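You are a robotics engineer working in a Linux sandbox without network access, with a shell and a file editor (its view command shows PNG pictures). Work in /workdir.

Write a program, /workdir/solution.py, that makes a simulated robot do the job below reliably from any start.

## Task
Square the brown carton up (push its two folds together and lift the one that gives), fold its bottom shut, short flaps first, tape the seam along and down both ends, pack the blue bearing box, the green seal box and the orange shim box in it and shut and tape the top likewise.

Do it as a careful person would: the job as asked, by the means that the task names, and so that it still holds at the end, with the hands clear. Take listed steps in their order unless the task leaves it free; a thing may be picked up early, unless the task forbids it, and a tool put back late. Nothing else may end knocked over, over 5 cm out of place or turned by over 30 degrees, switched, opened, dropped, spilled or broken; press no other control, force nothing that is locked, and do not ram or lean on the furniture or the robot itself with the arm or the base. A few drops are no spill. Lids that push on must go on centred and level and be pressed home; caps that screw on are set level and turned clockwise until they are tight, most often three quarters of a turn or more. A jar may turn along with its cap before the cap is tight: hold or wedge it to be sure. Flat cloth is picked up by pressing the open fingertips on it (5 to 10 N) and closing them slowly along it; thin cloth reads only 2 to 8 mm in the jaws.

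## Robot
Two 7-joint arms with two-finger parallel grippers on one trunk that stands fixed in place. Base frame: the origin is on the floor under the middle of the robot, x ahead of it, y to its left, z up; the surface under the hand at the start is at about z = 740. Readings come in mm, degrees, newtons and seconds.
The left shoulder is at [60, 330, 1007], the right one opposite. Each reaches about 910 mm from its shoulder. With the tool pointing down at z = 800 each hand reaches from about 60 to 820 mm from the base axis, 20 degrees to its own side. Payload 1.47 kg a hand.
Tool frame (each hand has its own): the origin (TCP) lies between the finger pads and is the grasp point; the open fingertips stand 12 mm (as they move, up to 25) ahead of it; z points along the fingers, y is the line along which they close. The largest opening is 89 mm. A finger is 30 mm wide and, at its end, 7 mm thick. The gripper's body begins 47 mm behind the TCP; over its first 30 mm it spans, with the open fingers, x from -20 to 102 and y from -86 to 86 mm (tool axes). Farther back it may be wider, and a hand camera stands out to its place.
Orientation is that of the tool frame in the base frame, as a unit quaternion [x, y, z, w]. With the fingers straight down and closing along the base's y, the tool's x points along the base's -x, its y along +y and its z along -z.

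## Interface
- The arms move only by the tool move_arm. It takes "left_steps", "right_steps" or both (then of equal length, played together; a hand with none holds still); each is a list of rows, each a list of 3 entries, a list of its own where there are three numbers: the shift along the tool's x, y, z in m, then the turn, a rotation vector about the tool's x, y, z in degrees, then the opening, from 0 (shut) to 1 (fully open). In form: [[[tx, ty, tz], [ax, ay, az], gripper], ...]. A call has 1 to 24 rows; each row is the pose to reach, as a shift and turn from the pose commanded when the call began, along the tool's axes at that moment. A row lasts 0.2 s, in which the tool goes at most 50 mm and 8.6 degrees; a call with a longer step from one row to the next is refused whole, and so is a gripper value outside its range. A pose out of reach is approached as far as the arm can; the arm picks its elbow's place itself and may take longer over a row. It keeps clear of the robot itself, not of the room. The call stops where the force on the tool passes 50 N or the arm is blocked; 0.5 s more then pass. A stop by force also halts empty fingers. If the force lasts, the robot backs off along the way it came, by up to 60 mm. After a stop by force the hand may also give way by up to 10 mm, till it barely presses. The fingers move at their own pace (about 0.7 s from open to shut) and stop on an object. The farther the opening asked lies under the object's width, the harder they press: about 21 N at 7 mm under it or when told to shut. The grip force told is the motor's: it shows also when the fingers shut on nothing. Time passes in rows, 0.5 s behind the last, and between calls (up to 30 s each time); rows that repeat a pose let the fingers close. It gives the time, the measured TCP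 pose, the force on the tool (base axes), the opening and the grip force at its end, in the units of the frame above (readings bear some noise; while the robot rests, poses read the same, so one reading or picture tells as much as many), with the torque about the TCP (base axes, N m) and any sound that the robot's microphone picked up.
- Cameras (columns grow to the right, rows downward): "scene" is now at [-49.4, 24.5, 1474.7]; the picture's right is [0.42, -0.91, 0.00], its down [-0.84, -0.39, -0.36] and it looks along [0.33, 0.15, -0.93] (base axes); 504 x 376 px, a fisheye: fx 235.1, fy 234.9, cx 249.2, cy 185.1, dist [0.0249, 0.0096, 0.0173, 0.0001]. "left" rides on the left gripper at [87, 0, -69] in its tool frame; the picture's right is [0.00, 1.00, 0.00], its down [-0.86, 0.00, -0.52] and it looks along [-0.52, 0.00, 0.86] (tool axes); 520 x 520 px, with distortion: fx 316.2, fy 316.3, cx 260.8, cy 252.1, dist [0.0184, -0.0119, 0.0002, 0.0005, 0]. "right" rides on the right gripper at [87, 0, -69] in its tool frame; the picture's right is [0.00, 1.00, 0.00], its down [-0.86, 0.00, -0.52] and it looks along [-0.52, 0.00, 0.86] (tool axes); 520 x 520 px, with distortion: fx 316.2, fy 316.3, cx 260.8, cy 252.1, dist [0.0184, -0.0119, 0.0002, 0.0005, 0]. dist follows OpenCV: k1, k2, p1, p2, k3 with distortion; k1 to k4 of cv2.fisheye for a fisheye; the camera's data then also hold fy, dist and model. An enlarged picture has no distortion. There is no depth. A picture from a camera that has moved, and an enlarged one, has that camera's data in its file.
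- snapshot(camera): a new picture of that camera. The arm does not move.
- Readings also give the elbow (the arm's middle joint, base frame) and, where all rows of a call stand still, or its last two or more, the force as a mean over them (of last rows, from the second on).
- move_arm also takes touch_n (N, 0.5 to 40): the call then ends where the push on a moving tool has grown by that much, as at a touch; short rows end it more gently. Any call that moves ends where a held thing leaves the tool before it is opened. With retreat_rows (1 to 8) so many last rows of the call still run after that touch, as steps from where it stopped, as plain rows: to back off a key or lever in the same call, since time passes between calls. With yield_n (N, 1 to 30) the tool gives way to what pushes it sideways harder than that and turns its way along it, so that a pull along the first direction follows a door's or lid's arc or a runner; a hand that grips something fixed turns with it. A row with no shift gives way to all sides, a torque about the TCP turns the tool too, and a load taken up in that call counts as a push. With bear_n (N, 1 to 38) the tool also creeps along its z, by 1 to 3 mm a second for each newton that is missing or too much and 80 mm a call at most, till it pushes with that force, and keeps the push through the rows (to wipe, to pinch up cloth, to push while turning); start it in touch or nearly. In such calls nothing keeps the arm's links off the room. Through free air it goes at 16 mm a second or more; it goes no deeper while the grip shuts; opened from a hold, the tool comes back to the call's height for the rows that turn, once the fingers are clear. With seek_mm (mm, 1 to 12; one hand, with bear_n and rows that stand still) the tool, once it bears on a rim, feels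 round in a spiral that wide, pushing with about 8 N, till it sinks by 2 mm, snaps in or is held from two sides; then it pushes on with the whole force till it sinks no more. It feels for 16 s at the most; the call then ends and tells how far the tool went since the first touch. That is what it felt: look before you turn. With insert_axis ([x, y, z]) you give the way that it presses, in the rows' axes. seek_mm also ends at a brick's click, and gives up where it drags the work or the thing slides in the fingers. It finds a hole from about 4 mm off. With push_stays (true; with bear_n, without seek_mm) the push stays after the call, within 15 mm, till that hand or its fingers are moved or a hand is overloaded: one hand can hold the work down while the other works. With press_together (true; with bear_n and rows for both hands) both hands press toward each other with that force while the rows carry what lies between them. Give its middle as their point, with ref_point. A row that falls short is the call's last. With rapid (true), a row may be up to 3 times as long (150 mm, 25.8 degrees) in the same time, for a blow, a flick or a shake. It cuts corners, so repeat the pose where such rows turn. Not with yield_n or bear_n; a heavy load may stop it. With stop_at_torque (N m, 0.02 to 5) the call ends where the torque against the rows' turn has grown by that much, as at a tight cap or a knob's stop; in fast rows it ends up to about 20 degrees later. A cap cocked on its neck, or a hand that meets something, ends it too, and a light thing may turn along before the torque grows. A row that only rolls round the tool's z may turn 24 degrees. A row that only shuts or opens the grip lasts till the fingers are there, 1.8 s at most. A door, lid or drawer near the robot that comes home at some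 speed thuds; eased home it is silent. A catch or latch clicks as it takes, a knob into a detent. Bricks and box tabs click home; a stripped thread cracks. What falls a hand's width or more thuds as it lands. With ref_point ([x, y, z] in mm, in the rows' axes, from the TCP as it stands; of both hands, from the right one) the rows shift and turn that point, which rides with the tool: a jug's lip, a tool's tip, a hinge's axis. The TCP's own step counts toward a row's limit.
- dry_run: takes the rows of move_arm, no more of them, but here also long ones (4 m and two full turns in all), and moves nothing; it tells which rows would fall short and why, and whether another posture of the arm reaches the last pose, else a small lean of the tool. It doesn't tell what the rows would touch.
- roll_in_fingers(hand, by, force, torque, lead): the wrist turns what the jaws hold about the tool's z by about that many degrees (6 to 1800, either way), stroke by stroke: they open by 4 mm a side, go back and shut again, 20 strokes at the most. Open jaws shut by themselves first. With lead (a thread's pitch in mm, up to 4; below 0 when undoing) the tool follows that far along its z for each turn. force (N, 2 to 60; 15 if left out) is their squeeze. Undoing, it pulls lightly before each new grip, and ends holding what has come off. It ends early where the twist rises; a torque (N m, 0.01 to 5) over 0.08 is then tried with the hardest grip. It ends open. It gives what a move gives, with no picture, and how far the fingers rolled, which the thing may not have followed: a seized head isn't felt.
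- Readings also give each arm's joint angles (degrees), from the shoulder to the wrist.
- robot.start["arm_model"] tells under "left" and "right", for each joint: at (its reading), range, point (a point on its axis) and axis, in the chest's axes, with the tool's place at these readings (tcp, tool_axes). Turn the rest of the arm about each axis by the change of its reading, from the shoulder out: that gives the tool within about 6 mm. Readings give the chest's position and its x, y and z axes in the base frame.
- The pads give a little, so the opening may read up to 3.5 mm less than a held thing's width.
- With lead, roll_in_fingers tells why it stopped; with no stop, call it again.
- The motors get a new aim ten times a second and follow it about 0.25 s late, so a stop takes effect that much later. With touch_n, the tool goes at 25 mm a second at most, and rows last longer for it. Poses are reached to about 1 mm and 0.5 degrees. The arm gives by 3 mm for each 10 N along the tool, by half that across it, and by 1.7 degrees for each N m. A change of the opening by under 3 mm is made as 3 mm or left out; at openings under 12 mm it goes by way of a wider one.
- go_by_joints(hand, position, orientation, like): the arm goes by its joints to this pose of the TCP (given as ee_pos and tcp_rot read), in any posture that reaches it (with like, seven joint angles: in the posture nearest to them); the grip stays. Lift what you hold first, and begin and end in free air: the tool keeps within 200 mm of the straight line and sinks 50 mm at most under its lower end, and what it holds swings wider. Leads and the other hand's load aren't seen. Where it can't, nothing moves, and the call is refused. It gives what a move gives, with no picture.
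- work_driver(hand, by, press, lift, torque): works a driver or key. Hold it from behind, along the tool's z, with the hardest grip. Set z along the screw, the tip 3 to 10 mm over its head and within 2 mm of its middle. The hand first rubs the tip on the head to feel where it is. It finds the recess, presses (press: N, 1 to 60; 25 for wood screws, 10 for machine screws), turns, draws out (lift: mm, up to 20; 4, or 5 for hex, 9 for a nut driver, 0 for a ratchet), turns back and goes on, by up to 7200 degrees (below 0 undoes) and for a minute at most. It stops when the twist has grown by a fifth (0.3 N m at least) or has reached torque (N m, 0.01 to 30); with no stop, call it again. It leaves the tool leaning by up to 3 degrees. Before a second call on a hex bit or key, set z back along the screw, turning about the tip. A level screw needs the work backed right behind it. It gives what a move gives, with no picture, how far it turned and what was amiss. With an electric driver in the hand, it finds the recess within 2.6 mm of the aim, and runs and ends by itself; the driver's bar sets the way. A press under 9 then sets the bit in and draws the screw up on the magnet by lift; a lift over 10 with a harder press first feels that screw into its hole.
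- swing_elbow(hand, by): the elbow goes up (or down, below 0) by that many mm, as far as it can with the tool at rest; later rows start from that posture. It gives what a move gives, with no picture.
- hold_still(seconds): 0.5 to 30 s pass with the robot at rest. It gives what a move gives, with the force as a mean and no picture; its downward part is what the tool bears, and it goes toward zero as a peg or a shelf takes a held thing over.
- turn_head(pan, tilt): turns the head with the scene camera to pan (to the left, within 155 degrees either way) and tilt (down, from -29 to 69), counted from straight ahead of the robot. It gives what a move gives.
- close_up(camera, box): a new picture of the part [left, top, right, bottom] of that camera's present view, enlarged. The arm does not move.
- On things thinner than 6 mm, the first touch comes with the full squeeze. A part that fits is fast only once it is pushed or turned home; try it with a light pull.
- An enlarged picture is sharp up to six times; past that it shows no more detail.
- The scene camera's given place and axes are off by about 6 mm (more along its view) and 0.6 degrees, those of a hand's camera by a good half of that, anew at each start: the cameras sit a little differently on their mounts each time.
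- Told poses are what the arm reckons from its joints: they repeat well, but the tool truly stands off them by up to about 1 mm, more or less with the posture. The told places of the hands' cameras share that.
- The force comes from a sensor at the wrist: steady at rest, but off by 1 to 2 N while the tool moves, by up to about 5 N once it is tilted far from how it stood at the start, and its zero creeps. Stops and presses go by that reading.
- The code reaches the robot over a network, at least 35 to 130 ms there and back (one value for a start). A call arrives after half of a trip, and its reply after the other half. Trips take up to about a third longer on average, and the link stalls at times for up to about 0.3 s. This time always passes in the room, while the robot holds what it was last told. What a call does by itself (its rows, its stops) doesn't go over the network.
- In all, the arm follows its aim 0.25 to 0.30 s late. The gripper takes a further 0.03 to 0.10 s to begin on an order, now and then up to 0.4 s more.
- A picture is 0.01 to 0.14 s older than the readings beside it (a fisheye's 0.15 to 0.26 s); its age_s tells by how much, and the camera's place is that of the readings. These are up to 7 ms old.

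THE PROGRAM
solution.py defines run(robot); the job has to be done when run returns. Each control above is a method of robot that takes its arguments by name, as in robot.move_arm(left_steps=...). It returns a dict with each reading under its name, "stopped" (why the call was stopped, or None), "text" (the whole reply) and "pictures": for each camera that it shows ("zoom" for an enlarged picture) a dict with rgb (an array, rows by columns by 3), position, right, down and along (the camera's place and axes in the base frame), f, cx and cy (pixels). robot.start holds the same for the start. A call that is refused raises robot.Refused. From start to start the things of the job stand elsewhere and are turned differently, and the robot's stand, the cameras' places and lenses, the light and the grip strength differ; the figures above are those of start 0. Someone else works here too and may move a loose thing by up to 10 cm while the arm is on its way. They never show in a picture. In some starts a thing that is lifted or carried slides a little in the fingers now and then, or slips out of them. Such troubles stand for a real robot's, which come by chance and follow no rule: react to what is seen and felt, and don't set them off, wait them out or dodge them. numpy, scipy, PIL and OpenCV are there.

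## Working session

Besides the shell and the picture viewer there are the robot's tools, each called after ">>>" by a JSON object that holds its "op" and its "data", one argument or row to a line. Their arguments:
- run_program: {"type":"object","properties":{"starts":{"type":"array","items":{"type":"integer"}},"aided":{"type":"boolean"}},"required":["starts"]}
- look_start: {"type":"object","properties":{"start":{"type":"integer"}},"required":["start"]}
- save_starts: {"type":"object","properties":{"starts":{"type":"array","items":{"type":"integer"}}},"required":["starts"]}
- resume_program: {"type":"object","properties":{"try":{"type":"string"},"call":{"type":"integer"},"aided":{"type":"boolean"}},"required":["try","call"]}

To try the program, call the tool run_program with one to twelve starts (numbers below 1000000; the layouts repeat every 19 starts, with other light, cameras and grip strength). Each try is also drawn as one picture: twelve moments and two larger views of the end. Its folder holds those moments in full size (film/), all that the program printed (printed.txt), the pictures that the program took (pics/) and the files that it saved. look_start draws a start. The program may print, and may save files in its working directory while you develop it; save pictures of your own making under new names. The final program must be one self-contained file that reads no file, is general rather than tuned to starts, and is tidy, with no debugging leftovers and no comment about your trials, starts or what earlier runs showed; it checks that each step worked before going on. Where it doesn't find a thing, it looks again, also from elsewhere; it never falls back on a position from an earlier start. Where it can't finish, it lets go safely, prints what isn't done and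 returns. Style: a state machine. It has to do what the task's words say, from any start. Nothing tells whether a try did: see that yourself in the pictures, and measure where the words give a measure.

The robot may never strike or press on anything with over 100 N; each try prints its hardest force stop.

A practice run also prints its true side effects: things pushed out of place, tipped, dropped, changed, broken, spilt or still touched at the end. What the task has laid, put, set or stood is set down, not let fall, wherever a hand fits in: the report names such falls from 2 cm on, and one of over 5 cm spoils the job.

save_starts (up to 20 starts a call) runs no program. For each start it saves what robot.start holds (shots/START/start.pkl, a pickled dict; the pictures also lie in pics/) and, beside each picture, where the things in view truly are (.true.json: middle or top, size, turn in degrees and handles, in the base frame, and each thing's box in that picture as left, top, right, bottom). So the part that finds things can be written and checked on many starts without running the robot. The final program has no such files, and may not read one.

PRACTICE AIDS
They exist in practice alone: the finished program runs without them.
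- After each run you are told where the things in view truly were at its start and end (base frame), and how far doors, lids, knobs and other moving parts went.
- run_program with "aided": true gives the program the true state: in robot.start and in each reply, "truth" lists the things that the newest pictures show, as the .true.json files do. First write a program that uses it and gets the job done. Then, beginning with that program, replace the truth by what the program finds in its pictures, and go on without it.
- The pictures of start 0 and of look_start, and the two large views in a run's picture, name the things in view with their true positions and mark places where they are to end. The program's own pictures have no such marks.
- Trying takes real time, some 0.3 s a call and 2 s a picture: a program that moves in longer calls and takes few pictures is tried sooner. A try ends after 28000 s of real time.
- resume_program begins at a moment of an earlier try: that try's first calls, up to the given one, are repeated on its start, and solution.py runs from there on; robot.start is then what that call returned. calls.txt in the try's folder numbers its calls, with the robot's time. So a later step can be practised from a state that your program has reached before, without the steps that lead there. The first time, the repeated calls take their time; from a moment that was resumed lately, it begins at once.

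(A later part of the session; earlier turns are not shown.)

```bash
cd /workdir && cat src/a_base.py
```

```text
"""Erect the carton, tape its bottom, pack three boxes in it and tape its top.

Lengths are in mm, angles in degrees, forces in N, all in the base frame unless said otherwise.
"""
import math
from collections import Counter, namedtuple

import cv2
import numpy as np
from scipy.spatial.transform import Rotation

UP = np.array([0.0, 0.0, 1.0])
TABLE = 740.0
HANDS = ("left", "right")
FULL_OPENING = 88.9

Pose = namedtuple("Pose", "p R grip")     # TCP, tool axes as columns, opening from 0 to 1
Place = namedtuple("Place", "x y yaw")    # of a thing on the table


class Trouble(Exception):
    """A step did not work; it may be tried again."""


class Redirect(Exception):
    """The carton is seen at another stage of the job; the argument is the state that goes on from there."""


# ---------------------------------------------------------------- geometry

def sin(angle):
    return math.sin(math.radians(angle))


def cos(angle):
    return math.cos(math.radians(angle))


def wrap(angle, period=360):
    return (angle + period / 2) % period - period / 2


def unit(v):
    return np.asarray(v, float) / np.linalg.norm(v)


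def heading(yaw):
    return np.array([cos(yaw), sin(yaw), 0.0])


def at(place, z):
    return np.array([place.x, place.y, z], float)


def apart(a, b):
    return math.hypot(a[0] - b[0], a[1] - b[1])


def between(a, b, f):
    return Place(a.x + (b.x - a.x) * f, a.y + (b.y - a.y) * f, a.yaw + wrap(b.yaw - a.yaw) * f)


def rotation(axis, angle):
    return Rotation.from_rotvec(unit(axis) * angle, degrees=True).as_matrix()


def turn_between(first, second):
    """Rotation vector from one orientation to another, in the first one's axes."""
    return Rotation.from_matrix(first.T @ second).as_rotvec(degrees=True)


def axes(z, x):
    """Tool axes with the fingers along z and the camera toward x."""
    z = unit(z)
    x = unit(x - z * (x @ z))
    return np.column_stack([x, np.cross(z, x), z])


def leaning(toward, angle):
    """Tool axes with the fingers pointing down and by `angle` toward a level direction, the camera behind."""
    return axes(toward * sin(angle) - UP * cos(angle), -toward)


def raised(pose, by):
    return pose._replace(p=pose.p + UP * by)


def tip_reach(grip):
    """How far the fingertips stand ahead of the TCP; they swing on links of 55 mm."""
    return math.sqrt(55 ** 2 - (grip * FULL_OPENING / 2 - 8.2) ** 2) - 30.1


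def tips_at(point, R, grip):
    return Pose(point - R[:, 2] * tip_reach(grip), R, grip)


def edge_at(point, R, grip):
    """The pose with the fingertips' leading edge (away from the camera) at a point."""
    return tips_at(point + R[:, 0] * 15, R, grip)


def tips_on(point, normal, R, grip, gap=0.0):
    """The pose whose fingertips just touch a plane (or stand `gap` off it), their middle over a point."""
    reach = 13.5 * abs(normal @ R[:, 0]) + (grip * FULL_OPENING / 2 + 5) * abs(normal @ R[:, 1])
    return tips_at(point + normal * (gap + reach), R, grip)


def subdivide(starts, paths, step, turn):
    """Cuts paths that are played together into rows of at most `step` mm and `turn` degrees."""
    rows = [[] for _ in paths]
    for i in range(max(len(path) for path in paths)):
        goals = [path[min(i, len(path) - 1)] for path in paths]
        turns = [turn_between(a.R, b.R) for a, b in zip(starts, goals)]
        count = math.ceil(max(1, max(np.linalg.norm(b.p - a.p) for a, b in zip(starts, goals)) / step,
                              max(np.linalg.norm(t) for t in turns) / turn))
        for out, a, b, t in zip(rows, starts, goals, turns):
            for f in np.linspace(0, 1, count + 1)[1:]:
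                R = a.R @ Rotation.from_rotvec(t * f, degrees=True).as_matrix()
                out.append(Pose(a.p + (b.p - a.p) * f, R, b.grip))
        starts = goals
    return rows


# ---------------------------------------------------------------- arm model

class Arm:
    """Kinematics of one arm, to foresee its posture along a path."""

    ELBOW_LIMIT = 403.0     # nothing keeps the left elbow off the wall beside it, so it stays within this y

    def __init__(self, start, hand):
        model = start["arm_model"][hand]
        chest, origin = np.array(start["chest axes"], float).T, np.array(start["chest position"], float)
        self.side = 1 if hand == "left" else -1
        self.zero = np.array(model["at"], float)
        self.low, self.high = np.array(model["range"], float).T
        self.points = np.array(model["point"], float) @ chest.T + origin
        self.axes = np.array([unit(a) for a in model["axis"]]) @ chest.T
        self.tcp = chest @ np.array(model["tcp"], float) + origin
        self.tool = Rotation.from_matrix(chest @ np.array(model["tool_axes"], float).T).as_matrix()

    def forward(self, q):
        """TCP, tool axes, and each joint's point and axis."""
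        turns = Rotation.from_rotvec(self.axes * np.radians(q - self.zero)[:, None]).as_matrix()
        R, t, points, spins = np.eye(3), np.zeros(3), np.zeros((7, 3)), np.zeros((7, 3))
        for i in range(7):
            points[i], spins[i] = R @ self.points[i] + t, R @ self.axes[i]
            R = R @ turns[i]
            t = points[i] - R @ self.points[i]
        return R @ self.tcp + t, R @ self.tool, points, spins

    def solve(self, pose, q, rounds=12, elbow_y=None):
        """Joint angles for a pose by the least joint motion, as the arm does it, or None."""
        for _ in range(rounds):
            p, R, points, spins = self.forward(q)
            error = np.r_[(pose.p - p) / 200, Rotation.from_matrix(pose.R @ R.T).as_rotvec()]
            J = np.vstack([np.cross(spins, p - points).T / 200, spins.T])
            if elbow_y is not None:
                error = np.r_[error, (elbow_y - points[3, 1]) / 400]
                J = np.vstack([J, np.r_[np.cross(spins[:3], points[3] - points[:3])[:, 1] / 400, np.zeros(4)]])
            if np.abs(error).max() < 3e-3:
                return q
            change = J.T @ np.linalg.solve(J @ J.T + 1e-3 * np.eye(len(J)), error)
            q = np.clip(q + np.degrees(change * min(1, 0.4 / np.abs(change).max())), self.low, self.high)
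        return None

    def elbow_out(self, q):
        _, _, points, spins = self.forward(q)
        return points[3, 1] + 65 * spins[3, 1]

    def strain(self, q, elbow_limit):
        """Zero for a posture that is short of a stretch and clear of the joints' ends, the wall and the table."""
        margin = np.minimum(q - self.low, self.high - q).min()
        wall = max(0, self.elbow_out(q) - elbow_limit) if self.side > 0 else 0
        return 4 * (max(0, 7 - margin) + max(0, 46 - q[3]) + wall) + max(0, 1030 - self.forward(q)[2][3, 2])

    def sag(self, q, goal, start):
        """How far the tool hangs too low on a way by the joints; the leaflet stands tall at the table's back."""
        p, first = self.forward(q)[0], self.forward(start)[0]
        floor = 1040 if p[0] > max(goal.p[0], first[0], 620) + 20 else min(goal.p[2], first[2], 980) - 15
        return max(0, floor - p[2])

    def foresee(self, q, path):
        """The worst strain along a path of poses, from the joint angles q on."""
        limit = max(self.ELBOW_LIMIT, self.elbow_out(q) + 0.5)
        worst = 0.0
        for pose in subdivide([Pose(*self.forward(q)[:2], 0)], [path], 30, 7)[0]:
            q = self.solve(pose, q)
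            if q is None:
                return math.inf
            worst = max(worst, self.strain(q, limit))
        return worst

    def best_posture(self, now, path):
        """(strain, joint angles) of the elbow-up posture at path[0] that suits the way there and the rest best."""
        shoulder = self.points[0]
        wrist = path[0].p - path[0].R[:, 2] * 200 - shoulder
        bearing = -self.side * math.degrees(math.atan2(wrist[1], wrist[0]))
        limit = max(self.ELBOW_LIMIT, self.elbow_out(now) + 0.5)
        best = (math.inf, math.inf, None)
        for roll in (-110, 0, 110):
            plain = self.solve(path[0], np.array([bearing, 10, 0, 100, 0, 70, roll], float), 40)
            if plain is None or plain[5] < 0:
                continue
            elbow = self.forward(plain)[2][3, 1]
            for inward in (0, 30, 60, 100, -40):
                q = self.solve(path[0], plain, 40, elbow - self.side * inward)
                if q is None:
                    continue
                way = [now + (q - now) * f for f in np.linspace(0.1, 1, 10)]
                strain = max(self.strain(part, limit) + self.sag(part, path[0], now) for part in way)
                strain = max(strain, self.strain(q, self.ELBOW_LIMIT))
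                cost = 0.03 * abs(q[2]) + 0.01 * abs(q[6] - now[6])
                if strain + cost < best[0]:
                    strain = max(strain, self.foresee(q, path))
                    if strain + cost < best[0]:
                        best = (strain + cost, strain, q)
        return best[1:]


# ---------------------------------------------------------------- motion

class Body:
    """The robot's controls, in terms of poses in the base frame."""

    def __init__(self, robot):
        self.robot = robot
        self.reply = robot.start
        self.arms = {hand: Arm(robot.start, hand) for hand in HANDS}
        self.pose = {hand: self.measured(hand)._replace(grip=self.width(hand) / FULL_OPENING) for hand in HANDS}
        self.holds = dict.fromkeys(HANDS, False)
        self.heard = ""

    def call(self, name, **arguments):
        try:
            reply = getattr(self.robot, name)(**arguments)
        except self.robot.Refused as refusal:
            raise Trouble(f"{name} was refused: {refusal}") from None
        if "left_ee_pos" in reply:
            self.reply = reply
        self.heard += str(reply.get("heard") or "")
        return reply

    def measured(self, hand):
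        return Pose(np.array(self.reply[hand + "_ee_pos"], float),
                    Rotation.from_quat(self.reply[hand + "_tcp_rot"]).as_matrix(), None)

    def joints(self, hand):
        return np.array(self.reply[hand + "_joint angles"], float)

    def force(self, hand):
        return np.array(self.reply[hand + "_wrist_force"], float)

    def width(self, hand):
        return min(FULL_OPENING, self.reply[hand + "_width"])

    def settle(self, *hands):
        """Takes the measured pose as the commanded one."""
        for hand in hands:
            self.pose[hand] = self.measured(hand)._replace(grip=self.pose[hand].grip)

    def move(self, step=45, turn=8, dwell=0, touch=None, **paths):
        """Plays lists of poses (left=..., right=...) together; True if it ended at a touch of `touch` N."""
        hands = list(paths)
        rows = subdivide([self.pose[hand] for hand in hands], list(paths.values()), step, turn)
        rows = {hand: poses + poses[-1:] * dwell for hand, poses in zip(hands, rows)}
        while rows[hands[0]]:
            left = len(rows[hands[0]])
            count = math.ceil(left / math.ceil(left / 24))
            arguments = {} if touch is None else {"touch_n": touch}
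            for hand in hands:
                base = self.pose[hand]
                arguments[hand + "_steps"] = [
                    [(base.R.T @ (row.p - base.p) / 1000).tolist(), turn_between(base.R, row.R).tolist(),
                     float(row.grip)] for row in rows[hand][:count]]
            reply = self.call("move_arm", **arguments)
            for hand in hands:
                self.pose[hand] = rows[hand][count - 1]
            why = reply["stopped"]
            if why or "out of reach" in reply["text"]:
                self.settle(*hands)
                if not why:
                    raise Trouble("a pose was out of reach")
                if touch is not None and "as was asked" in why:
                    return True
                if "left the tool" not in why:
                    raise Trouble(why)
                self.check_holds()
                count = max(1, min(range(count), key=lambda i: sum(self.off(hand, rows[hand][i]) for hand in hands)))
            rows = {hand: poses[count:] for hand, poses in rows.items()}
        self.check_holds()
        return False

    def both(self, pairs, **options):
        return self.move(left=[pair[0] for pair in pairs], right=[pair[1] for pair in pairs], **options)

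    def approach(self, **paths):
        """Moves through air that ought to be free, slowly enough to stop at a touch."""
        if self.move(**paths, step=15, touch=8):
            raise Trouble("a hand met something on its way")

    def approach_both(self, pairs):
        self.approach(left=[pair[0] for pair in pairs], right=[pair[1] for pair in pairs])

    def off(self, hand, pose):
        now = self.pose[hand]
        return np.linalg.norm(pose.p - now.p) + 3 * np.linalg.norm(turn_between(now.R, pose.R))

    def check_holds(self):
        for hand in HANDS:
            if self.holds[hand] and self.width(hand) < self.holds[hand] - 8:
                self.holds[hand] = False
                raise Trouble(f"what the {hand} hand held has slipped out")

    def set_grip(self, hand, grip):
        self.move(**{hand: [self.pose[hand]._replace(grip=grip)]}, dwell=3)

    def go_by_joints(self, hand, pose, posture):
        reply = self.call("go_by_joints", hand=hand, position=pose.p.tolist(),
                          orientation=Rotation.from_matrix(pose.R).as_quat().tolist(), like=posture.tolist())
        self.settle(hand)
        if reply["stopped"]:
            raise Trouble(reply["stopped"])
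        self.check_holds()

    def plan(self, hand, path):
        """(strain, posture to take first or None) for following a path of poses."""
        arm, now = self.arms[hand], self.joints(hand)
        direct = arm.foresee(now, path)
        awkward = now[5] < 0 or abs(now[2]) > 50 or arm.strain(now, Arm.ELBOW_LIMIT) > 0
        if direct > 0 or awkward or np.linalg.norm(turn_between(self.pose[hand].R, path[0].R)) > 120:
            strain, posture = arm.best_posture(now, path)
            if strain <= direct + 5:
                return strain, posture
        return direct, None

    def prepare(self, **paths):
        """Takes each hand through free air to its path's first pose, in a posture that can follow the rest."""
        for hand, path in paths.items():
            strain, posture = self.plan(hand, path)
            if strain > 40:
                raise Trouble(f"the {hand} arm has no posture for the way")
            if posture is not None:
                self.go_by_joints(hand, path[0], posture)
        far = {hand: path[:1] for hand, path in paths.items()
               if self.off(hand, path[0]) > 3 or abs(path[0].grip - self.pose[hand].grip) > 0.01}
        if far:
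            self.move(**far, dwell=1)
            self.settle(*far)

    def prepare_both(self, pairs):
        self.prepare(left=[pair[0] for pair in pairs], right=[pair[1] for pair in pairs])

    def raise_elbow(self, hand):
        self.call("swing_elbow", hand=hand, by=200)
```

```bash
cd /workdir && cat src/d_poses.py && sed -n 1,330p src/e_job.py
```

```text
# ---------------------------------------------------------------- poses of the hands

PARK = (Pose(np.array([440.0, 250.0, 1120.0]), axes(-UP, heading(0)), 1),
        Pose(np.array([430.0, -400.0, 1150.0]), axes(-UP, heading(0)), 1))
HINGE = {"bottom": TABLE + FLAP + WALL, "top": TABLE + WALL + 2}     # of the upper flaps, while that side is up
FRONT_TO_MIDDLE = 75.0      # along the flat carton, from the wall that stays on the table to its middle


def overhead(x, y, z):
    """The hand's camera looks straight down at a point."""
    return Pose(np.array([x - 40.0, y, z]), leaning(heading(180), -31), 1)


def at_ends(place, reach, z):
    """Both hands stand off the carton's ends and look at it."""
    u = heading(place.yaw)
    return [Pose(at(place, z) - d * reach, leaning(d, 20), 1) for d in (u, -u)]


def pressing(place, z):
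    """Both hands' fingertips on the flat carton, on a line through its middle."""
    u = heading(place.yaw)
    return [tips_on(at(place, z) - d * 95, UP, leaning(d, 12), 0.35) for d in (u, -u)]


def squaring(place, opened, squeeze, rocked=0):
    """The fingertips on the two folds while the walls are opened, and the whole carton rocked, by these angles."""
    u, rise = heading(place.yaw), opened - rocked
    pivot = at(place, TABLE + CARD) + u * 110
    high = np.interp(opened, [20, 70], [0, 1])
    left = pivot + 220 * (UP * sin(rocked) - u * cos(rocked)) - (1 - high) * UP * 0.9 - high * u * 3
    right = pivot + 150 * (UP * sin(rise) + u * cos(rise)) + high * (u * 3 - UP * 6)
    return [edge_at(left + u * squeeze, leaning(u, max(6, rise - 62)), 0.55),
            edge_at(right - u * squeeze, leaning(-u, 6), 0.55)]


def clamping(place, z, roll, squeeze):
    """The open fingertips on the middles of both end walls."""
    u, up = heading(place.yaw), UP * cos(roll) + heading(place.yaw + 90) * sin(roll)
    return [edge_at(at(place, z) - d * (LENGTH / 2 - squeeze), axes(d * sin(32) - up * cos(32), -d), 0.8)
            for d in (u, -u)]


def on_flap(hinge, inward, angle, radius, R, grip, gap):
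    """The fingertips on the outside of a flap that is folded in by an angle."""
    normal, along = UP * sin(angle) - inward * cos(angle), inward * sin(angle) + UP * cos(angle)
    return tips_on(hinge + along * radius, normal, R, grip, gap + CARD / 2)


def on_short_flaps(place, z, angle, gap=0):
    """As the flaps give, the fingertips slide down them, so that they don't lift the carton."""
    u, lean = heading(place.yaw), np.interp(angle, [0, 60, 135, 170], [25, 18, 8, 0])
    middle, radius = at(place, z - SHORT_HINGE_DROP), np.interp(angle, [0, 60, 110], [58, 48, 50])
    return [on_flap(middle - d * (LENGTH - CARD) / 2, d, angle, radius, leaning(d, lean), 0.3, gap) for d in (u, -u)]


def on_long_flaps(place, z, angle, gap=0):
    """The hands stand on a slant to each other, with the fingertips' touching corners in line."""
    lean, radius = np.interp(angle, [0, 60], [8, 22]), np.interp(angle, [0, 20, 40, 60, 94], [66, 58, 52, 51, 56])
    return [on_flap(at(place, z) - heading(yaw) * (WIDTH - CARD) / 2 - heading(yaw + 90) * 4, heading(yaw), angle,
                    radius, leaning(heading(yaw + 45), lean), 0, gap) for yaw in (place.yaw - 90, place.yaw + 90)]


def on_seam(place, top, up, grip, along=55):
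    """The left fingers astride the seam, past its middle."""
    u = heading(place.yaw)
    return tips_on(at(place, top + up) - u * along, UP, leaning(u, 25), grip)


def beside_seam(place, top, along=200, out=120, up=90):
    """The left fingers over the far long flap, clear of the gun; by default, drawn aside from the carton."""
    point = at(place, top + up) - heading(place.yaw) * along + heading(place.yaw + 90) * out
    return tips_on(point, UP, leaning(-heading(place.yaw + 110), 26), 0.5)


def both_raised(pair, by):
    return [raised(pose, by) for pose in pair]


# ---------------------------------------------------------------- the small boxes

GRIP_DEPTH = 14.0
# In the order of packing: the box's middle and the camera's bearing in the carton's axes, and how far toward
# the camera the fingers take the box.  The hand fits into the carton only on a slant.
PACKING = {"green": (-56, -21, 42, 19), "orange": (61, -26, 135, 19), "blue": (11, 27, -52, 12)}
Grip = namedtuple("Grip", "turn offset lean")     # the camera stands `turn` degrees from the box's length


def extent(box, yaw):
    return (box.size[0] * abs(cos(yaw - box.yaw)) + box.size[1] * abs(sin(yaw - box.yaw))) / 2


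def gap(a, b):
    """The room between two footprints; below zero where they overlap."""
    return max(abs((at(a, 0) - at(b, 0)) @ heading(yaw)) - extent(a, yaw) - extent(b, yaw)
               for yaw in (a.yaw, a.yaw + 90, b.yaw, b.yaw + 90))


def across(box, grip):
    return box.size[0] if grip.turn % 180 else box.size[1]


def on_box(box, grip, floor, spare=None):
    """The hand on a box that stands on `floor`: gripping it, or with so many mm to spare."""
    toward, width = heading(box.yaw + grip.turn), across(box, grip)
    z = floor + box.size[2] - GRIP_DEPTH + 15 * abs(sin(grip.lean))
    pose = tips_at(at(box, z) + toward * grip.offset, leaning(-toward, grip.lean), width / FULL_OPENING)
    return pose._replace(grip=min(1, (width + (-8 if spare is None else spare)) / FULL_OPENING))


def finger_room(box, grip, others):
    """The least room that the open fingers have beside other things."""
    yaw = box.yaw + grip.turn
    middles = [at(box, 0) + heading(yaw) * grip.offset + heading(yaw + side) * (across(box, grip) / 2 + 10)
               for side in (90, -90)]
    return min((gap(Box(*middle[:2], yaw, (32 + abs(grip.lean), 10)), other) for middle in middles for other in others),
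               default=math.inf)


def above(pose, z):
    """A pose at a height over another, drawn in where the left arm would not reach."""
    out = pose.p[:2] - pose.R[:2, 2] * 200 - (60, 330)
    p = pose.p[:2] - unit(out) * max(0, np.linalg.norm(out) - 640)
    return pose._replace(p=np.array([*p, z]))


def drag_path(flat, goal):
    """Places on the flat carton's way; its far corner never swings out toward the leaflet."""
    def depth(place):
        return extent(Box(*place, (FLAT_LENGTH, FLAT_WIDTH)), 0)
    shares = np.linspace(0, 1, 7)
    return [place._replace(x=place.x + depth(flat) * (1 - f) + depth(goal) * f - depth(place))
            for f, place in zip(shares, [between(flat, goal, f) for f in shares])]


# ---------------------------------------------------------------- the tape gun

GUN_STAND = Place(590.0, -482.0, 60.0)      # where it lies between uses
GUN_READY = (-190, 60, -35)                 # where its roller waits before the seam: along, up, tilt
LEG = 48.0                                  # how far the tape runs down each end
GUN_GRIP = np.array([0.0, 4.0, 7.0])        # the handle in the jaws: along x, along z, pitch
ROLLER_TO_GRIP = np.array([-183.0, -33.0, 0.0])     # toward the nose, away from the roll, along the roller


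def on_gun(place, tilt=0):
    """The hand on the gun's handle, the camera over its tail; tilted, the gun stands on the rim of its roll."""
    nose = heading(place.yaw)
    turn = rotation(nose, -tilt)
    handle = posed(np.array([[-42.0, HANDLE_Y, max(GUN_MIDDLE * cos(tilt), 24 * cos(tilt) + 82 * sin(tilt))]]),
                   on_table(place))[0]
    return Pose(handle + turn @ UP * GUN_GRIP[1], turn @ leaning(nose, GUN_GRIP[2]), 0)


def on_gun_reversed(place):
    return on_gun(place)._replace(R=axes(-UP, heading(place.yaw)))


def gun_lift():
    """From the gun's stand into the air.  The table bears it till its weight can no longer twist it in the jaws."""
    ahead = heading(GUN_STAND.yaw - 78)
    aloft = Pose(np.array([620.0, -440.0, 1020.0]), rotation(ahead, 80) @ axes(ahead, UP), 0)
    return [on_gun(GUN_STAND, tilt) for tilt in (0, 10, 20, 30, 40, 50, 62)] + [aloft]


def taping(place, top, held, along, up, tilt):
    """The gun's roller at a point over the seam's line, its nose pointing down and by `tilt` backward."""
    way = -heading(place.yaw)
    nose, side = -UP * cos(tilt) - way * sin(tilt), way * cos(tilt) - UP * sin(tilt)
    gun = np.column_stack([nose, side, np.cross(nose, side)])
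    tool = axes(np.array([sin(held[2]), 0, cos(held[2])]), np.array([-1.0, 0, 0]))
    return Pose(at(place, top + up) + way * along + gun @ (ROLLER_TO_GRIP - tool @ [held[0], 0, held[1]]), gun @ tool, 0)


class Roller:
    """Guides the gun's roller over the seam's line.  Points are (along, up, tilt) from the middle of the top."""

    def __init__(self, body, place, top, held):
        self.body, self.place, self.top, self.held = body, place, top, held
        self.weight = body.force("right")
        self.point = GUN_READY
        self.shift = np.zeros(3)        # by how much the carton was felt to lie elsewhere

    def move(self, *points, **options):
        self.point = points[-1]
        poses = [taping(self.place, self.top, self.held, *(point + self.shift)) for point in points]
        return self.body.move(right=poses, **options)

    def roll(self, *point, facing, least, step=5):
        """Rolls on to a point of a face that leans by `facing` from the top, and bears there with `least` N."""
        normal = UP * cos(facing) - heading(self.place.yaw) * sin(facing)
        give = 0.35 + 0.8 * sin(point[2] - facing) ** 2      # mm to the N
        for _ in range(8):
            self.move(point, step=step, turn=4, dwell=2)
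            felt = (self.body.force("right") - self.weight) @ normal
            self.shift += np.array([sin(facing), cos(facing), 0]) * np.clip((felt - least - 2.5) * give, -2.5, 4)
            if felt > least:
                return
        raise Trouble("the roller does not reach the carton")

    def come_off(self):
        along, up, tilt = self.point
        self.move((math.copysign(160, along), up, tilt) if up < 5 else (along, 36, tilt), step=6, dwell=2)

    def go_back(self):
        along, _, tilt = self.point
        self.move((along, 36, tilt), *(point for point in ((100, 36, 20), (-60, 36, 5)) if point[0] < along), GUN_READY)
        self.body.raise_elbow("right")


# ---------------------------------------------------------------- the job

# The carton's shapes in the order of the job, each with the state that goes on from it and the side being shut.
Stage = namedtuple("Stage", "state side solids")
STAGES = [Stage("align", "bottom", FLAT), Stage("stand", "bottom", LYING),
          Stage("fold_short", "bottom", standing(HINGE["bottom"], 0, 0)),
          Stage("fold_long", "bottom", standing(HINGE["bottom"], 90, 0)),
          Stage("turn_to_gun", "bottom", standing(HINGE["bottom"], 90, 50)),
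          Stage("check_tape", "bottom", standing(HINGE["bottom"], 90, 90)),
          Stage("set_on_bottom", "top", ON_ITS_SIDE),
          Stage("pack", "top", standing(HINGE["top"], 0, 0)),
          Stage("fold_long", "top", standing(HINGE["top"], 90, 0)),
          Stage("turn_to_gun", "top", standing(HINGE["top"], 90, 50)),
          Stage("check_tape", "top", standing(HINGE["top"], 90, 90))]
ROLLS_OVER = ("stand", "check_tape", "set_on_bottom")      # from these it may also tip into the next shape by itself
# After trouble a state is begun again, unless another one is named here.
FALL_BACK = {"square": "stand", "hold_flaps": "turn_to_gun", "lift_gun": "turn_to_gun", "tape": "turn_to_gun",
             "lay_gun_down": "turn_to_gun", "turn_upright": "check_tape"}


class Job:
    """Each state looks, acts, checks, and returns the name of the next state."""

    def __init__(self, robot):
        self.body = Body(robot)
        self.eyes = Eyes(self.body)
        self.side = "bottom"        # the side of the carton that is being shut
        self.home = None            # where the carton is worked on
        self.flat = self.carton = self.gun = self.gun_home = None
        self.boxes = {}             # those on the table
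        self.packed = []
        self.views = []             # the newest pictures of the carton from its two ends
        self.roller = None          # while the gun is at the carton
        self.tape_whole = False     # whether the tape was last laid in one piece
        self.way_back = []          # poses on which the hand that holds something can lay it down

    @property
    def top(self):
        return HINGE[self.side] + 2

    # ---- looking

    def search(self, name, find, x, y):
        """Looks for a thing from the head, first around a point, then from above with each hand."""
        self.lift_hands(1000 if self.carton else 900)
        self.body.prepare_both([PARK])
        for spot in ((x, y), (540, 230), (520, -90), (570, -450)):
            found = find(self.eyes.scene(*spot))
            if found:
                return found
        for hand, y in (("left", 280), ("left", 40), ("right", -200), ("right", -450)):
            self.body.prepare(**{hand: [overhead(580, y, 1080)]})
            found = find(self.eyes.hand(hand))
            self.body.prepare_both([PARK])
            if found:
                return found
        raise Trouble(f"the {name} is nowhere to be seen")

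    def search_box(self, colour):
        self.boxes[colour] = self.search(f"{colour} box", lambda view: find_box(view, colour, self.gun), 540, 230)

    def match_carton(self, stages, place):
        """(stage, place) that fits the hands' pictures best, the first stage in doubt; or (None, None)."""
        self.views = [self.eyes.hand(hand, slack=4) for hand in HANDS]
        sights = [(view, view.mask("brown")) for view in self.views]
        around = [Place(place.x + x, place.y + y, place.yaw + turn)
                  for x in range(-100, 101, 50) for y in range(-100, 101, 50) for turn in (-25, 0, 25)]
        for starts, span, least in (([place], (24, 24, 0, 9), 0.55), (around, (30, 30, 0, 14), 0.45)):
            fits = [(stage, *best_fit(sights, stage.solids, starts, span)) for stage in stages]
            stage, found, quality = max(fits, key=lambda fit: fit[2] + 0.05 * (fit[0] is stages[0]))
            if quality > least:
                return stage, found
        return None, None

    def see_flat(self):
        for _ in range(3):
            expected = self.flat
            self.body.prepare_both([at_ends(expected._replace(yaw=-90), 200, 950)])
            self.flat = self.match_carton(STAGES[:1], expected)[1] or self.search("carton", find_flat, *expected[:2])
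            if apart(self.flat, expected) < 30:
                return self.flat
        raise Trouble("the flat carton does not stay where it is seen")

    def see_carton(self, state):
        """Where the erected carton is.  If it isn't in the shape for a state, the job goes on from the one it has."""
        i = [stage[:2] for stage in STAGES].index((state, self.side))
        stages = STAGES[i:i + 2] + STAGES[i - 1:i]
        for _ in range(3):
            expected = self.carton
            self.body.prepare_both([at_ends(expected, 213, self.top + 98)])
            stage, found = self.match_carton(stages, expected)
            self.carton = found or self.search(
                "carton", lambda view: find_erected(view, [stage.solids for stage in stages], expected), *expected[:2])
            if stage is STAGES[0]:
                self.flat, self.carton = found, None
                raise Redirect("align")
            if found and apart(found, expected) < 30:
                if stage is stages[0] or (stage is not stages[-1] and state not in ROLLS_OVER):
                    return found
                self.side = stage.side
                raise Redirect(stage.state)
        raise Trouble("the carton does not stay where it is seen")

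    def see_gun(self, grip):
        """The right hand comes to hover over the gun's handle."""
        for _ in range(4):
            expected = self.gun
            pose = grip(expected)._replace(grip=1)
            hover = raised(pose._replace(p=pose.p + pose.R[:, 0] * 45), 210)
            self.body.prepare(right=[hover, raised(pose, 60), pose] + (gun_lift() if grip is on_gun else []))
            found = find_gun(self.eyes.hand("right"))
            self.gun = found or self.search("tape gun", find_gun, *expected[:2])
            if found and apart(found, expected) < 25:
                return found
        raise Trouble("the tape gun does not stay where it is seen")

    # ---- shared moves

    def lift_hands(self, z=1000):
        low = {hand: [raised(pose, z - pose.p[2])] for hand, pose in self.body.pose.items() if pose.p[2] < z - 5}
        if low:
            self.body.move(**low)

    def grasp(self, hand, pose, opening, width, name):
        """The open fingers go down round a thing, gently, and close on it."""
        body = self.body
        body.move(**{hand: [raised(pose, 45)._replace(grip=opening)]}, step=30, dwell=1)
        if body.move(**{hand: [pose._replace(grip=opening)]}, step=5, touch=5):
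            raise Trouble(f"a finger touched down beside the {name}")
        body.set_grip(hand, pose.grip)
        if not width - 5 < body.width(hand) < width + 3:
            body.set_grip(hand, min(1, (max(width, body.width(hand)) + 12) / FULL_OPENING))
            raise Trouble(f"the fingers did not close on the {name}")
        body.holds[hand], self.way_back = body.width(hand), []

    def release(self, hand, grip):
        self.body.holds[hand] = False
        self.body.set_grip(hand, grip)

    # ---- the carton

    def clamp_and_carry(self, goal, heights, turn=False, lift=6):
        """Both hands clamp the end walls and take the carton to a place; a turn rolls it over by a quarter."""
        start, body = self.carton, self.body

        def hold(f, squeeze, up=0):
            z = heights[0] * cos(90 * f) + heights[1] * sin(90 * f) if turn else heights[0]
            return clamping(between(start, goal, f), TABLE + z + up, 90 * f - 45 if turn else 0, squeeze)

        come, way = [hold(0, -50, 60), hold(0, -25)], [hold(f, 4, lift) for f in np.linspace(0, 1, 13 if turn else 7)]
        z = max(body.pose["left"].p[2], 950)
        body.prepare_both([at_ends(start, 213, z)] + come + way + [hold(1, -55, 60), at_ends(goal, 213, z)])
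        body.approach_both(come)
        body.both([hold(0, -7)], step=10)
        body.both([hold(0, 4)], step=2.5, dwell=2)
        clamped = (body.force("right") - body.force("left")) @ heading(start.yaw) > 2
        if clamped:
            body.both(way, step=12)
            body.both([hold(1, 4)], step=3, dwell=1)
            self.carton = goal
        body.both([hold(clamped, -10)], step=3)
        body.both([hold(clamped, -35), hold(clamped, -55, 60)], step=25)
        self.lift_hands(950)
        if not clamped:
            raise Trouble("the hands did not get hold of the carton")

    def bring_to(self, goal, mm, degrees):
        """True if the standing carton is at a place already; else it is carried there."""
        if apart(self.carton, goal) < mm and abs(self.carton.yaw - goal.yaw) < degrees:
            return True
        self.clamp_and_carry(goal, [HINGE[self.side] - TABLE - (48 if self.side == "bottom" else 35)], lift=4)
        return False

    def bring_to_gun(self):
        """On a slant before the robot the right arm can draw the gun over the carton."""
        return self.bring_to(Place(self.home.x, -28, -60), 10, 3)

    def fold(self, poses, angles, springs_to, seconds):
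        """Pushes a pair of flaps in and holds them till their creases set.  Returns the angle that was reached."""
        place, z, body = self.carton, HINGE[self.side], self.body
        near, u = poses(place, z, 0, 20), heading(place.yaw)
        come = [[pose._replace(p=pose.p - d * 130) for pose, d in zip(near, (u, -u))], near]
        push = {angle: poses(place, z, angle) for angle in angles}
        body.prepare_both([at_ends(place, 213, z + 100)] + come + list(push.values()))
        body.approach_both(come)
        body.both(list(push.values()), step=8, touch=14)
        reached = min(angles, key=lambda angle: body.off("left", push[angle][0]))
        body.call("hold_still", seconds=seconds if reached > springs_to else 0.5)
        felt = min(np.linalg.norm(body.force(hand)) for hand in HANDS)
        leave = [poses(place, z, angle, 3) for angle in angles[::-1] if springs_to <= angle <= reached] or [near]
        body.both(leave, step=10)
        body.both([both_raised(leave[-1], 70)], step=25)
        if felt < 1:
            raise Trouble("a flap was not felt")
        return reached

    # ---- the small boxes

    def flat_home(self):
        return self.home._replace(y=self.home.y - FRONT_TO_MIDDLE)

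    def work_area(self):
        """Footprints that the carton and the low parts of the hands will cover."""
        way = drag_path(self.flat, self.flat_home()) if self.flat else []
        return [Box(self.home.x, -60, 0, (290, 440))] + [Box(*on, (FLAT_LENGTH + 30, FLAT_WIDTH + 30)) for on in way]

    def boxes_in_the_way(self):
        return [colour for colour, box in self.boxes.items() if any(gap(box, area) < 0 for area in self.work_area())]

    def free_slot(self, colour, grip):
        """The nearest place for a box that is well clear of the work and of the other boxes."""
        box, others = self.boxes[colour], [other for name, other in self.boxes.items() if name != colour]
        areas = self.work_area()
        slots = [Box(x, y, -grip.turn, box.size) for x in range(460, 651, 10) for y in range(220, 381, 10)]
        for slot in sorted(slots, key=lambda slot: 0.5 * apart(slot, box) + apart(slot, (560, 240))):
            if all(gap(slot, other) > 28 for other in others) and all(gap(slot, area) > 12 for area in areas):
                return slot
        raise Trouble(f"there is no free place for the {colour} box")

    def box_way(self, colour, grips, onward):
        """The first grip that has room and that the arm can follow through, with its poses, or None."""
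        box = self.boxes[colour]
        others = [other for name, other in self.boxes.items() if name != colour]
        others += [Box(*self.flat, (FLAT_LENGTH, FLAT_WIDTH))] if self.flat and box.size[2] < 28 else []
        for grip in sorted(grips, key=lambda grip: abs(grip.lean) - min(8, finger_room(box, grip, others))):
            if finger_room(box, grip, others) > 1:
                pose = on_box(box, grip, TABLE, FULL_OPENING)
                path = [above(pose, 985), above(pose, 890), raised(pose, 45), pose] + onward(box, grip)
                path.append(above(path[-1], 985))
                if self.body.plan("left", path)[0] < 10:
                    return grip, path
        return None

    def take_box(self, colour, grips, onward):
        """Grips a box; returns the grip, or None if none of these will do."""
        for _ in range(4):
            expected, way = self.boxes[colour], self.box_way(colour, grips(self.boxes[colour]), onward)
            if way is None:
                return None
            grip, path = way
            self.body.prepare(left=path)
            self.body.move(left=path[1:2], dwell=1)
            box = find_box(self.eyes.hand("left"), colour, self.gun)
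            if box is None:
                self.search_box(colour)
                continue
            period = 90 if box.size[0] == box.size[1] else 180
            box = self.boxes[colour] = box._replace(yaw=expected.yaw + wrap(box.yaw - expected.yaw, period))
            if box.size == expected.size and apart(box, expected) < 15 and abs(box.yaw - expected.yaw) < 12:
                pose = on_box(box, grip, TABLE)
                self.grasp("left", pose, on_box(box, grip, TABLE, 11).grip, across(box, grip), f"{colour} box")
                self.way_back = [above(pose, 985), pose]
                return grip
            self.body.move(left=path[:1])
        raise Trouble(f"the {colour} box does not stay where it is seen")

    def set_down(self, pose, spare):
        """Lowers the held box till it stands, and lets go."""
        if self.body.move(left=[raised(pose, -6)], step=5, touch=4) and self.body.pose["left"].p[2] > pose.p[2] + 12:
            raise Trouble("the box met something on its way down")
        self.release("left", min(1, (self.body.width("left") + spare) / FULL_OPENING))

    def move_box(self, colour):
        """Sets a box on a free place; False if it can't be gripped as things lie."""
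        def grips(_):
            return [Grip(turn, 0, lean) for turn in (0, 180, 90, 270) for lean in (0, 20, -20)]

        def onward(box, grip):
            end = on_box(self.free_slot(colour, grip), grip, TABLE)
            return [raised(on_box(box, grip, TABLE), 46), raised(end, 46), raised(end, 10), end]

        grip = self.take_box(colour, grips, onward)
        if grip is None:
            return False
        path, slot = onward(self.boxes[colour], grip), self.free_slot(colour, grip)
        self.body.move(left=path[:-1], step=25)
        self.boxes[colour], self.way_back = slot, [path[1], path[-1]]
        self.set_down(path[-1], 14)
        self.body.move(left=[above(self.body.pose["left"], 890)], dwell=1)
        self.boxes[colour] = find_box(self.eyes.hand("left"), colour, self.gun) or slot
        self.body.move(left=[above(self.body.pose["left"], 985)])
        return True

    # ---- the tape gun

    def slide_gun(self, goal):
        """Slides the gun to a place; True if it is there.  A grip from the nose's side keeps the wrist off its stop."""
        start = self.see_gun(on_gun_reversed)
        if apart(start, goal) < 15 and abs(wrap(start.yaw - goal.yaw)) < 8:
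            return True
        self.grasp("right", on_gun_reversed(start), 0.5, HANDLE_WIDTH, "tape gun")
        self.gun_home = self.gun_home or start
```

```bash
cd /workdir && sed -n 330,660p src/e_job.py | sed -n 1,400p
```

```text
        self.gun_home = self.gun_home or start
        self.body.move(right=[on_gun_reversed(between(start, goal, f)) for f in (0.5, 1)], step=20, turn=6, dwell=1)
        self.gun = goal
        self.put_gun_down()
        return False

    def put_gun_down(self):
        body = self.body
        if self.roller:
            self.roller.come_off()
            body.move(left=[raised(body.pose["left"], 40), beside_seam(self.carton, self.top)], step=25)
            self.roller.go_back()
            self.roller = None
        if self.way_back:
            nearest = min(range(len(self.way_back)), key=lambda i: body.off("right", self.way_back[i]))
            body.move(right=self.way_back[nearest:], dwell=1)
        self.release("right", 0.5)
        body.move(right=[raised(body.pose["right"], 215)])

    # ---- states

    def survey(self):
        self.eyes.aim_head(0, 50)
        self.gun = self.search("tape gun", find_gun, 570, -450)
        rough = self.search("carton", find_flat, 520, -90)
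        depth = free_depth(self.eyes.scene(650, -50))
        for colour in BOX_SIZES:
            self.search_box(colour)
        self.body.prepare(left=[overhead(660, 130, 1075)], right=[overhead(660, -300, 1075)])
        self.flat = self.match_carton(STAGES[:1], rough)[1] or rough
        error = at(rough, 0) - at(self.flat, 0)
        if np.linalg.norm(error) < 35:
            self.eyes.scene_error += error
            depth -= error[0]
            for colour, box in self.boxes.items():
                self.boxes[colour] = box._replace(x=box.x - error[0], y=box.y - error[1])
        self.home = Place(min(495, depth - 165), -30, -90)
        return "park_gun"

    def park_gun(self):
        """Slides the gun out of the carton's way, to where it is best lifted from."""
        if not self.slide_gun(GUN_STAND):
            return "park_gun"
        self.gun_home = self.gun_home or self.gun
        return "clear"

    def clear(self):
        """Moves the boxes that are in the way."""
        blocking = sorted(self.boxes_in_the_way(), key=lambda colour: -self.boxes[colour].y)
        if not blocking:
            return "align"
        if not any(map(self.move_box, blocking + [colour for colour in self.boxes if colour not in blocking])):
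            raise Trouble("a box that is in the way can't be gripped")
        return "clear"

    def align(self):
        """Drags the flat carton, pressed under the fingertips, to lie square before the robot."""
        flat, goal, body = self.see_flat(), self.flat_home(), self.body
        turn = wrap(goal.yaw - flat.yaw)
        if self.boxes_in_the_way():
            return "clear"
        if apart(flat, goal) < 15 and abs(turn) < 5:
            return "square"
        way = drag_path(flat, goal)[:1 + int(6 * min(1, 48 / max(1, abs(turn))))]
        skew = -90 - (way[0].yaw + way[-1].yaw) / 2
        lines = [place._replace(yaw=place.yaw + skew) for place in way]
        body.prepare_both([pressing(lines[0], 930), *(pressing(line, TABLE) for line in lines),
                           pressing(lines[-1], 930)])
        body.both([pressing(lines[0], TABLE + 60)])
        body.approach_both([pressing(lines[0], TABLE + 14)])
        for z in (4, 2.5, 1, -0.5, -2):
            body.both([pressing(lines[0], TABLE + z)], step=4, dwell=2)
            if min(body.force(hand)[2] for hand in HANDS) > 6:
                break
        body.both([pressing(line, TABLE + z) for line in lines[1:]], step=12, turn=4, dwell=1)
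        self.flat = way[-1]
        body.both([pressing(lines[-1], TABLE + 20)], step=8)
        self.lift_hands(930)
        return "align"

    def square(self):
        """Pushes the folds together, lifts the one that gives, and bends the creases well past square."""
        flat, body, u = self.flat, self.body, heading(self.flat.yaw)
        place = self.carton = Place(*(at(flat, 0) - u * FRONT_TO_MIDDLE)[:2], flat.yaw)
        outside = squaring(place, 2, -9)
        rising = [squaring(place, *step) for step in ((5, 11), (8, 11), (12, 11), (16, 11), (20, 9))]
        lifting = [squaring(place, *step) for step in ((25, 6), (30, 4), (35, 3), (40, 2))]
        bending = [squaring(place, angle, 2, np.interp(angle, [40, 90, 135], [0, 25, 53]))
                   for angle in np.linspace(45, 134, 12)]
        easing = [squaring(place, angle, 2, np.interp(angle, [95, 128], [4, 44]))
                  for angle in (128, 120, 112, 104, 98, 95)]
        body.prepare_both([at_ends(flat, 200, 950), outside] + lifting + bending + easing)
        body.both([both_raised(outside, 60)])
        body.approach_both([both_raised(outside, 3)])
        body.both([outside], step=3)
        body.both([squaring(place, 2, 11)], step=3, dwell=2)
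        if (body.force("right") - body.force("left")) @ u < 8:
            body.both([outside], step=5)
            raise Trouble("the carton's folds were not felt")
        body.both(rising, step=5)
        body.both(lifting, step=7)
        body.both(bending, step=12, turn=4, dwell=12)
        body.both(easing, step=12, turn=4, dwell=2)
        left, right = easing[-1]
        body.move(left=[left._replace(p=left.p - u * 9)], step=2)
        body.move(left=[left._replace(p=left.p - u * 30 + UP * 20)], step=4,
                  right=[right._replace(p=right.p + u * out + UP * up) for out, up in ((8, 10), (30, 20))])
        self.lift_hands(950)
        return "stand"

    def stand(self):
        """Turns the squared carton bottom up."""
        self.see_carton("stand")
        self.flat = None
        self.clamp_and_carry(self.home, (WIDTH / 2, FLAT_WIDTH / 2), turn=True, lift=10)
        return "fold_short"

    def fold_short(self):
        """Folds the short flaps far down inside, so that they spring back no further than level."""
        state = "fold_short" if self.side == "bottom" else "pack"
        self.see_carton(state)
        if not self.bring_to(self.home, 40, 15):
            return state
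        if self.fold(on_short_flaps, np.linspace(0, 152, 13), springs_to=60, seconds=18) < 120:
            raise Trouble("a short flap met something")
        return "fold_long"

    def fold_long(self):
        """Folds the long flaps; if they catch on the short ones' edges, those are folded again."""
        self.see_carton("fold_long")
        if not self.bring_to(self.home, 40, 15):
            return "fold_long"
        if self.fold(on_long_flaps, np.linspace(0, 94, 11), springs_to=25, seconds=3) > 70:
            return "turn_to_gun"
        self.see_carton("fold_long")
        self.fold(on_short_flaps, np.linspace(0, 152, 13), springs_to=60, seconds=30)
        return "fold_long"

    def turn_to_gun(self):
        self.see_carton("turn_to_gun")
        return "hold_flaps" if self.bring_to_gun() else "turn_to_gun"

    def hold_flaps(self):
        """The left hand presses both long flaps shut."""
        place, top, body = self.carton, self.top, self.body
        press = [on_seam(place, top, *step) for step in ((50, 0.75), (30, 0.75), (15, 0.65), (3, 0.55), (-6, 0.55))]
        aside = beside_seam(place, top)
        body.prepare(left=[on_seam(place, top, 90, 0.75), press[-1], aside, beside_seam(place, top, 70, 58, -7), aside])
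        if body.move(left=press, step=4, dwell=2, touch=20) or body.force("left")[2] < 2:
            raise Trouble("the flaps were not felt to shut under the left hand")
        return "lift_gun"

    def lift_gun(self):
        body, lift = self.body, gun_lift()
        found = self.see_gun(on_gun)
        if body.force("left")[2] < 2:
            raise Trouble("the left hand no longer holds the flaps")
        self.grasp("right", on_gun(found), 0.5, HANDLE_WIDTH, "tape gun")
        first = handle_in_jaws(self.eyes.hand("right"), body.measured("right"))
        body.move(right=lift[:1], step=20, turn=6)
        self.gun, self.way_back = GUN_STAND, lift[::-1]
        body.raise_elbow("right")
        body.move(right=lift[1:] + [taping(self.carton, self.top, GUN_GRIP, *GUN_READY)])
        body.raise_elbow("right")
        now = handle_in_jaws(self.eyes.hand("right"), body.measured("right"))
        slip = np.zeros(3) if first is None or now is None else now - first
        self.roller = Roller(body, self.carton, self.top, GUN_GRIP + slip * (np.abs(slip) > (4, 3, 1.2)).any())
        return "tape"

    def tape(self):
        """Draws the gun up one end, along the seam and down the other end, and cuts the tape by tipping it."""
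        place, top, body, roller = self.carton, self.top, self.body, self.roller
        self.tape_whole, body.heard = False, ""
        roller.move((-150, 40, -30), (-150, -LEG, -40), (-135, -LEG, -40))
        roller.roll(-119, -LEG, -40, facing=-90, least=5.5, step=4)
        roller.roll(-119, -25, -40, facing=-90, least=5)
        roller.move((-119, -4, -40), step=5)
        if "rip" not in body.heard:
            raise Trouble("the tape does not take hold")
        body.heard = ""
        roller.move((-121, 5, -30), step=3)
        roller.roll(-118, 10, -18, facing=-30, least=1.5, step=3)
        for point in ((-109, 11, -8), (-68, 11, 4), (-31, 11, 9)):
            roller.roll(*point, facing=0, least=5)
        body.move(left=[on_seam(place, top, 9, 0.55)], step=4)
        body.move(left=[on_seam(place, top, 60, 0.55, along=85), beside_seam(place, top)])
        roller.roll(-29, 10, 9, facing=0, least=5)
        for point in ((5, 10, 14), (40, 10, 20), (70, 10, 32), (92, 10, 43)):
            body.raise_elbow("right")
            roller.roll(*point, facing=0, least=5, step=8)
        roller.roll(104, 10, 55, facing=0, least=4.5, step=4)
        body.move(left=[beside_seam(place, top, 70, 98, 50), beside_seam(place, top, 70, 58, 15)])
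        body.move(left=[beside_seam(place, top, 70, 58, -7)], step=4, dwell=2)
        roller.move((112, 8, 57), (116, 2, 58), step=3)
        for up in (-12, -30):
            roller.roll(112, up, 58, facing=90, least=5.2, step=4)
        whole, body.heard = "snap" not in body.heard, ""
        roller.roll(112, -LEG, 58, facing=90, least=5.2, step=4)
        roller.move((118, -LEG, 50), (119, -LEG, 36), turn=2, dwell=3)
        self.tape_whole = whole and "snap" in body.heard
        return "lay_gun_down"

    def lay_gun_down(self):
        self.put_gun_down()
        return "check_tape"

    def check_tape(self):
        place = self.see_carton("check_tape")
        if self.tape_whole and all(taped(view, place, self.top, end) for view, end in zip(self.views, (-1, 1))):
            return "turn_upright" if self.side == "bottom" else "return_gun"
        print(f"check_tape: the {self.side} needs another strip")
        return "hold_flaps" if self.bring_to_gun() else "check_tape"

    def turn_upright(self):
        """Squares the carton to the robot again and rolls it onto its side."""
        if self.bring_to(self.home, 25, 8):
            self.clamp_and_carry(self.home, (FLAT_WIDTH / 2, WIDTH / 2), turn=True, lift=10)
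            self.side = "top"
            return "set_on_bottom"
        self.see_carton("check_tape")
        return "turn_upright"

    def set_on_bottom(self):
        self.see_carton("set_on_bottom")
        self.clamp_and_carry(self.home, (WIDTH / 2, WALL / 2 + 6), turn=True, lift=10)
        return "pack"

    def pack(self):
        """Sets the next box into the carton."""
        colour = next((colour for colour in PACKING if colour not in self.packed), None)
        if colour is None:
            return "fold_short"
        place, body = self.see_carton("pack"), self.body
        if not self.bring_to(self.home, 40, 15):
            return "pack"
        x, y, bearing, offset = PACKING[colour]
        middle = posed(np.array([[x, y, 0]]), on_table(place))[0, :2]

        def grips(box):
            return [Grip(turn, offset, 0) for turn in range(0, 360, 90 if box.size[0] == box.size[1] else 180)]

        def onward(box, grip):
            end = on_box(Box(*middle, place.yaw + bearing - grip.turn, box.size), grip, TABLE + 2 * CARD)
            return [above(on_box(box, grip, TABLE), 965), above(end, 965), end]

        self.lift_hands(985)
        body.prepare(right=[PARK[1]])
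        grip = self.take_box(colour, grips, onward)
        if grip is None:
            if not self.move_box(colour):
                raise Trouble(f"the {colour} box can't be gripped")
            return "pack"
        path = onward(self.boxes[colour], grip)
        body.move(left=path[:-1], step=30, dwell=1)
        self.way_back = [path[1]] + self.way_back
        self.set_down(path[-1], 8)
        body.move(left=[above(body.pose["left"], 985)], step=20)
        del self.boxes[colour]
        self.packed.append(colour)
        return "pack"

    def return_gun(self):
        self.lift_hands()
        self.body.prepare(left=[PARK[0]])
        return "hands_clear" if self.slide_gun(self.gun_home) else "return_gun"

    def hands_clear(self):
        self.lift_hands()
        self.body.prepare_both([PARK])
        return "done"

    # ---- after trouble

    def let_go(self):
        """Lays down what a hand holds and takes both hands up out of the way."""
        body = self.body
        if body.holds["left"]:
            body.move(left=[above(body.pose["left"], self.way_back[0].p[2])], step=20)
            body.move(left=self.way_back[:-1] + [raised(self.way_back[-1], 45)], step=30)
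            self.set_down(self.way_back[-1], 14)
        if body.holds["right"]:
            self.put_gun_down()
        self.roller = None
        for hand, pose in list(body.pose.items()):
            if pose.p[2] < 1000:
                body.move(**{hand: [pose._replace(p=pose.p - pose.R[:, 2] * 40)]}, step=10)
        self.lift_hands()


def work(job, state):
    """Runs the states from one on; returns the one that could not be got through, or None."""
    effort = Counter()
    while state != "done":
        effort[state, job.side] += 1
        if effort[state, job.side] > (4 if state == "tape" else 14):
            return state
        try:
            state = getattr(job, state)()
        except Redirect as redirect:
            state = redirect.args[0]
        except Trouble as trouble:
            print(f"{state}: {trouble}")
            effort[state, job.side] += state != "tape"
            state = FALL_BACK.get(state, state)
            let_go(job)
    return None


def let_go(job):
    for _ in range(3):
        try:
            return job.let_go()
        except Trouble as trouble:
            print(f"letting go: {trouble}")


def finish(job, state):
    stuck = work(job, state)
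    if stuck is None:
        print("Done: the carton is packed and taped.")
        return
    let_go(job)
    print(f"Not done: the job stopped at '{stuck}' on the carton's {job.side}; packed: {job.packed or 'nothing'}.")
    if job.gun_home and stuck != "return_gun" and work(job, "return_gun"):
        print("Not done: the tape gun is not back in its place.")


def run(robot):
    finish(Job(robot), "survey")
```

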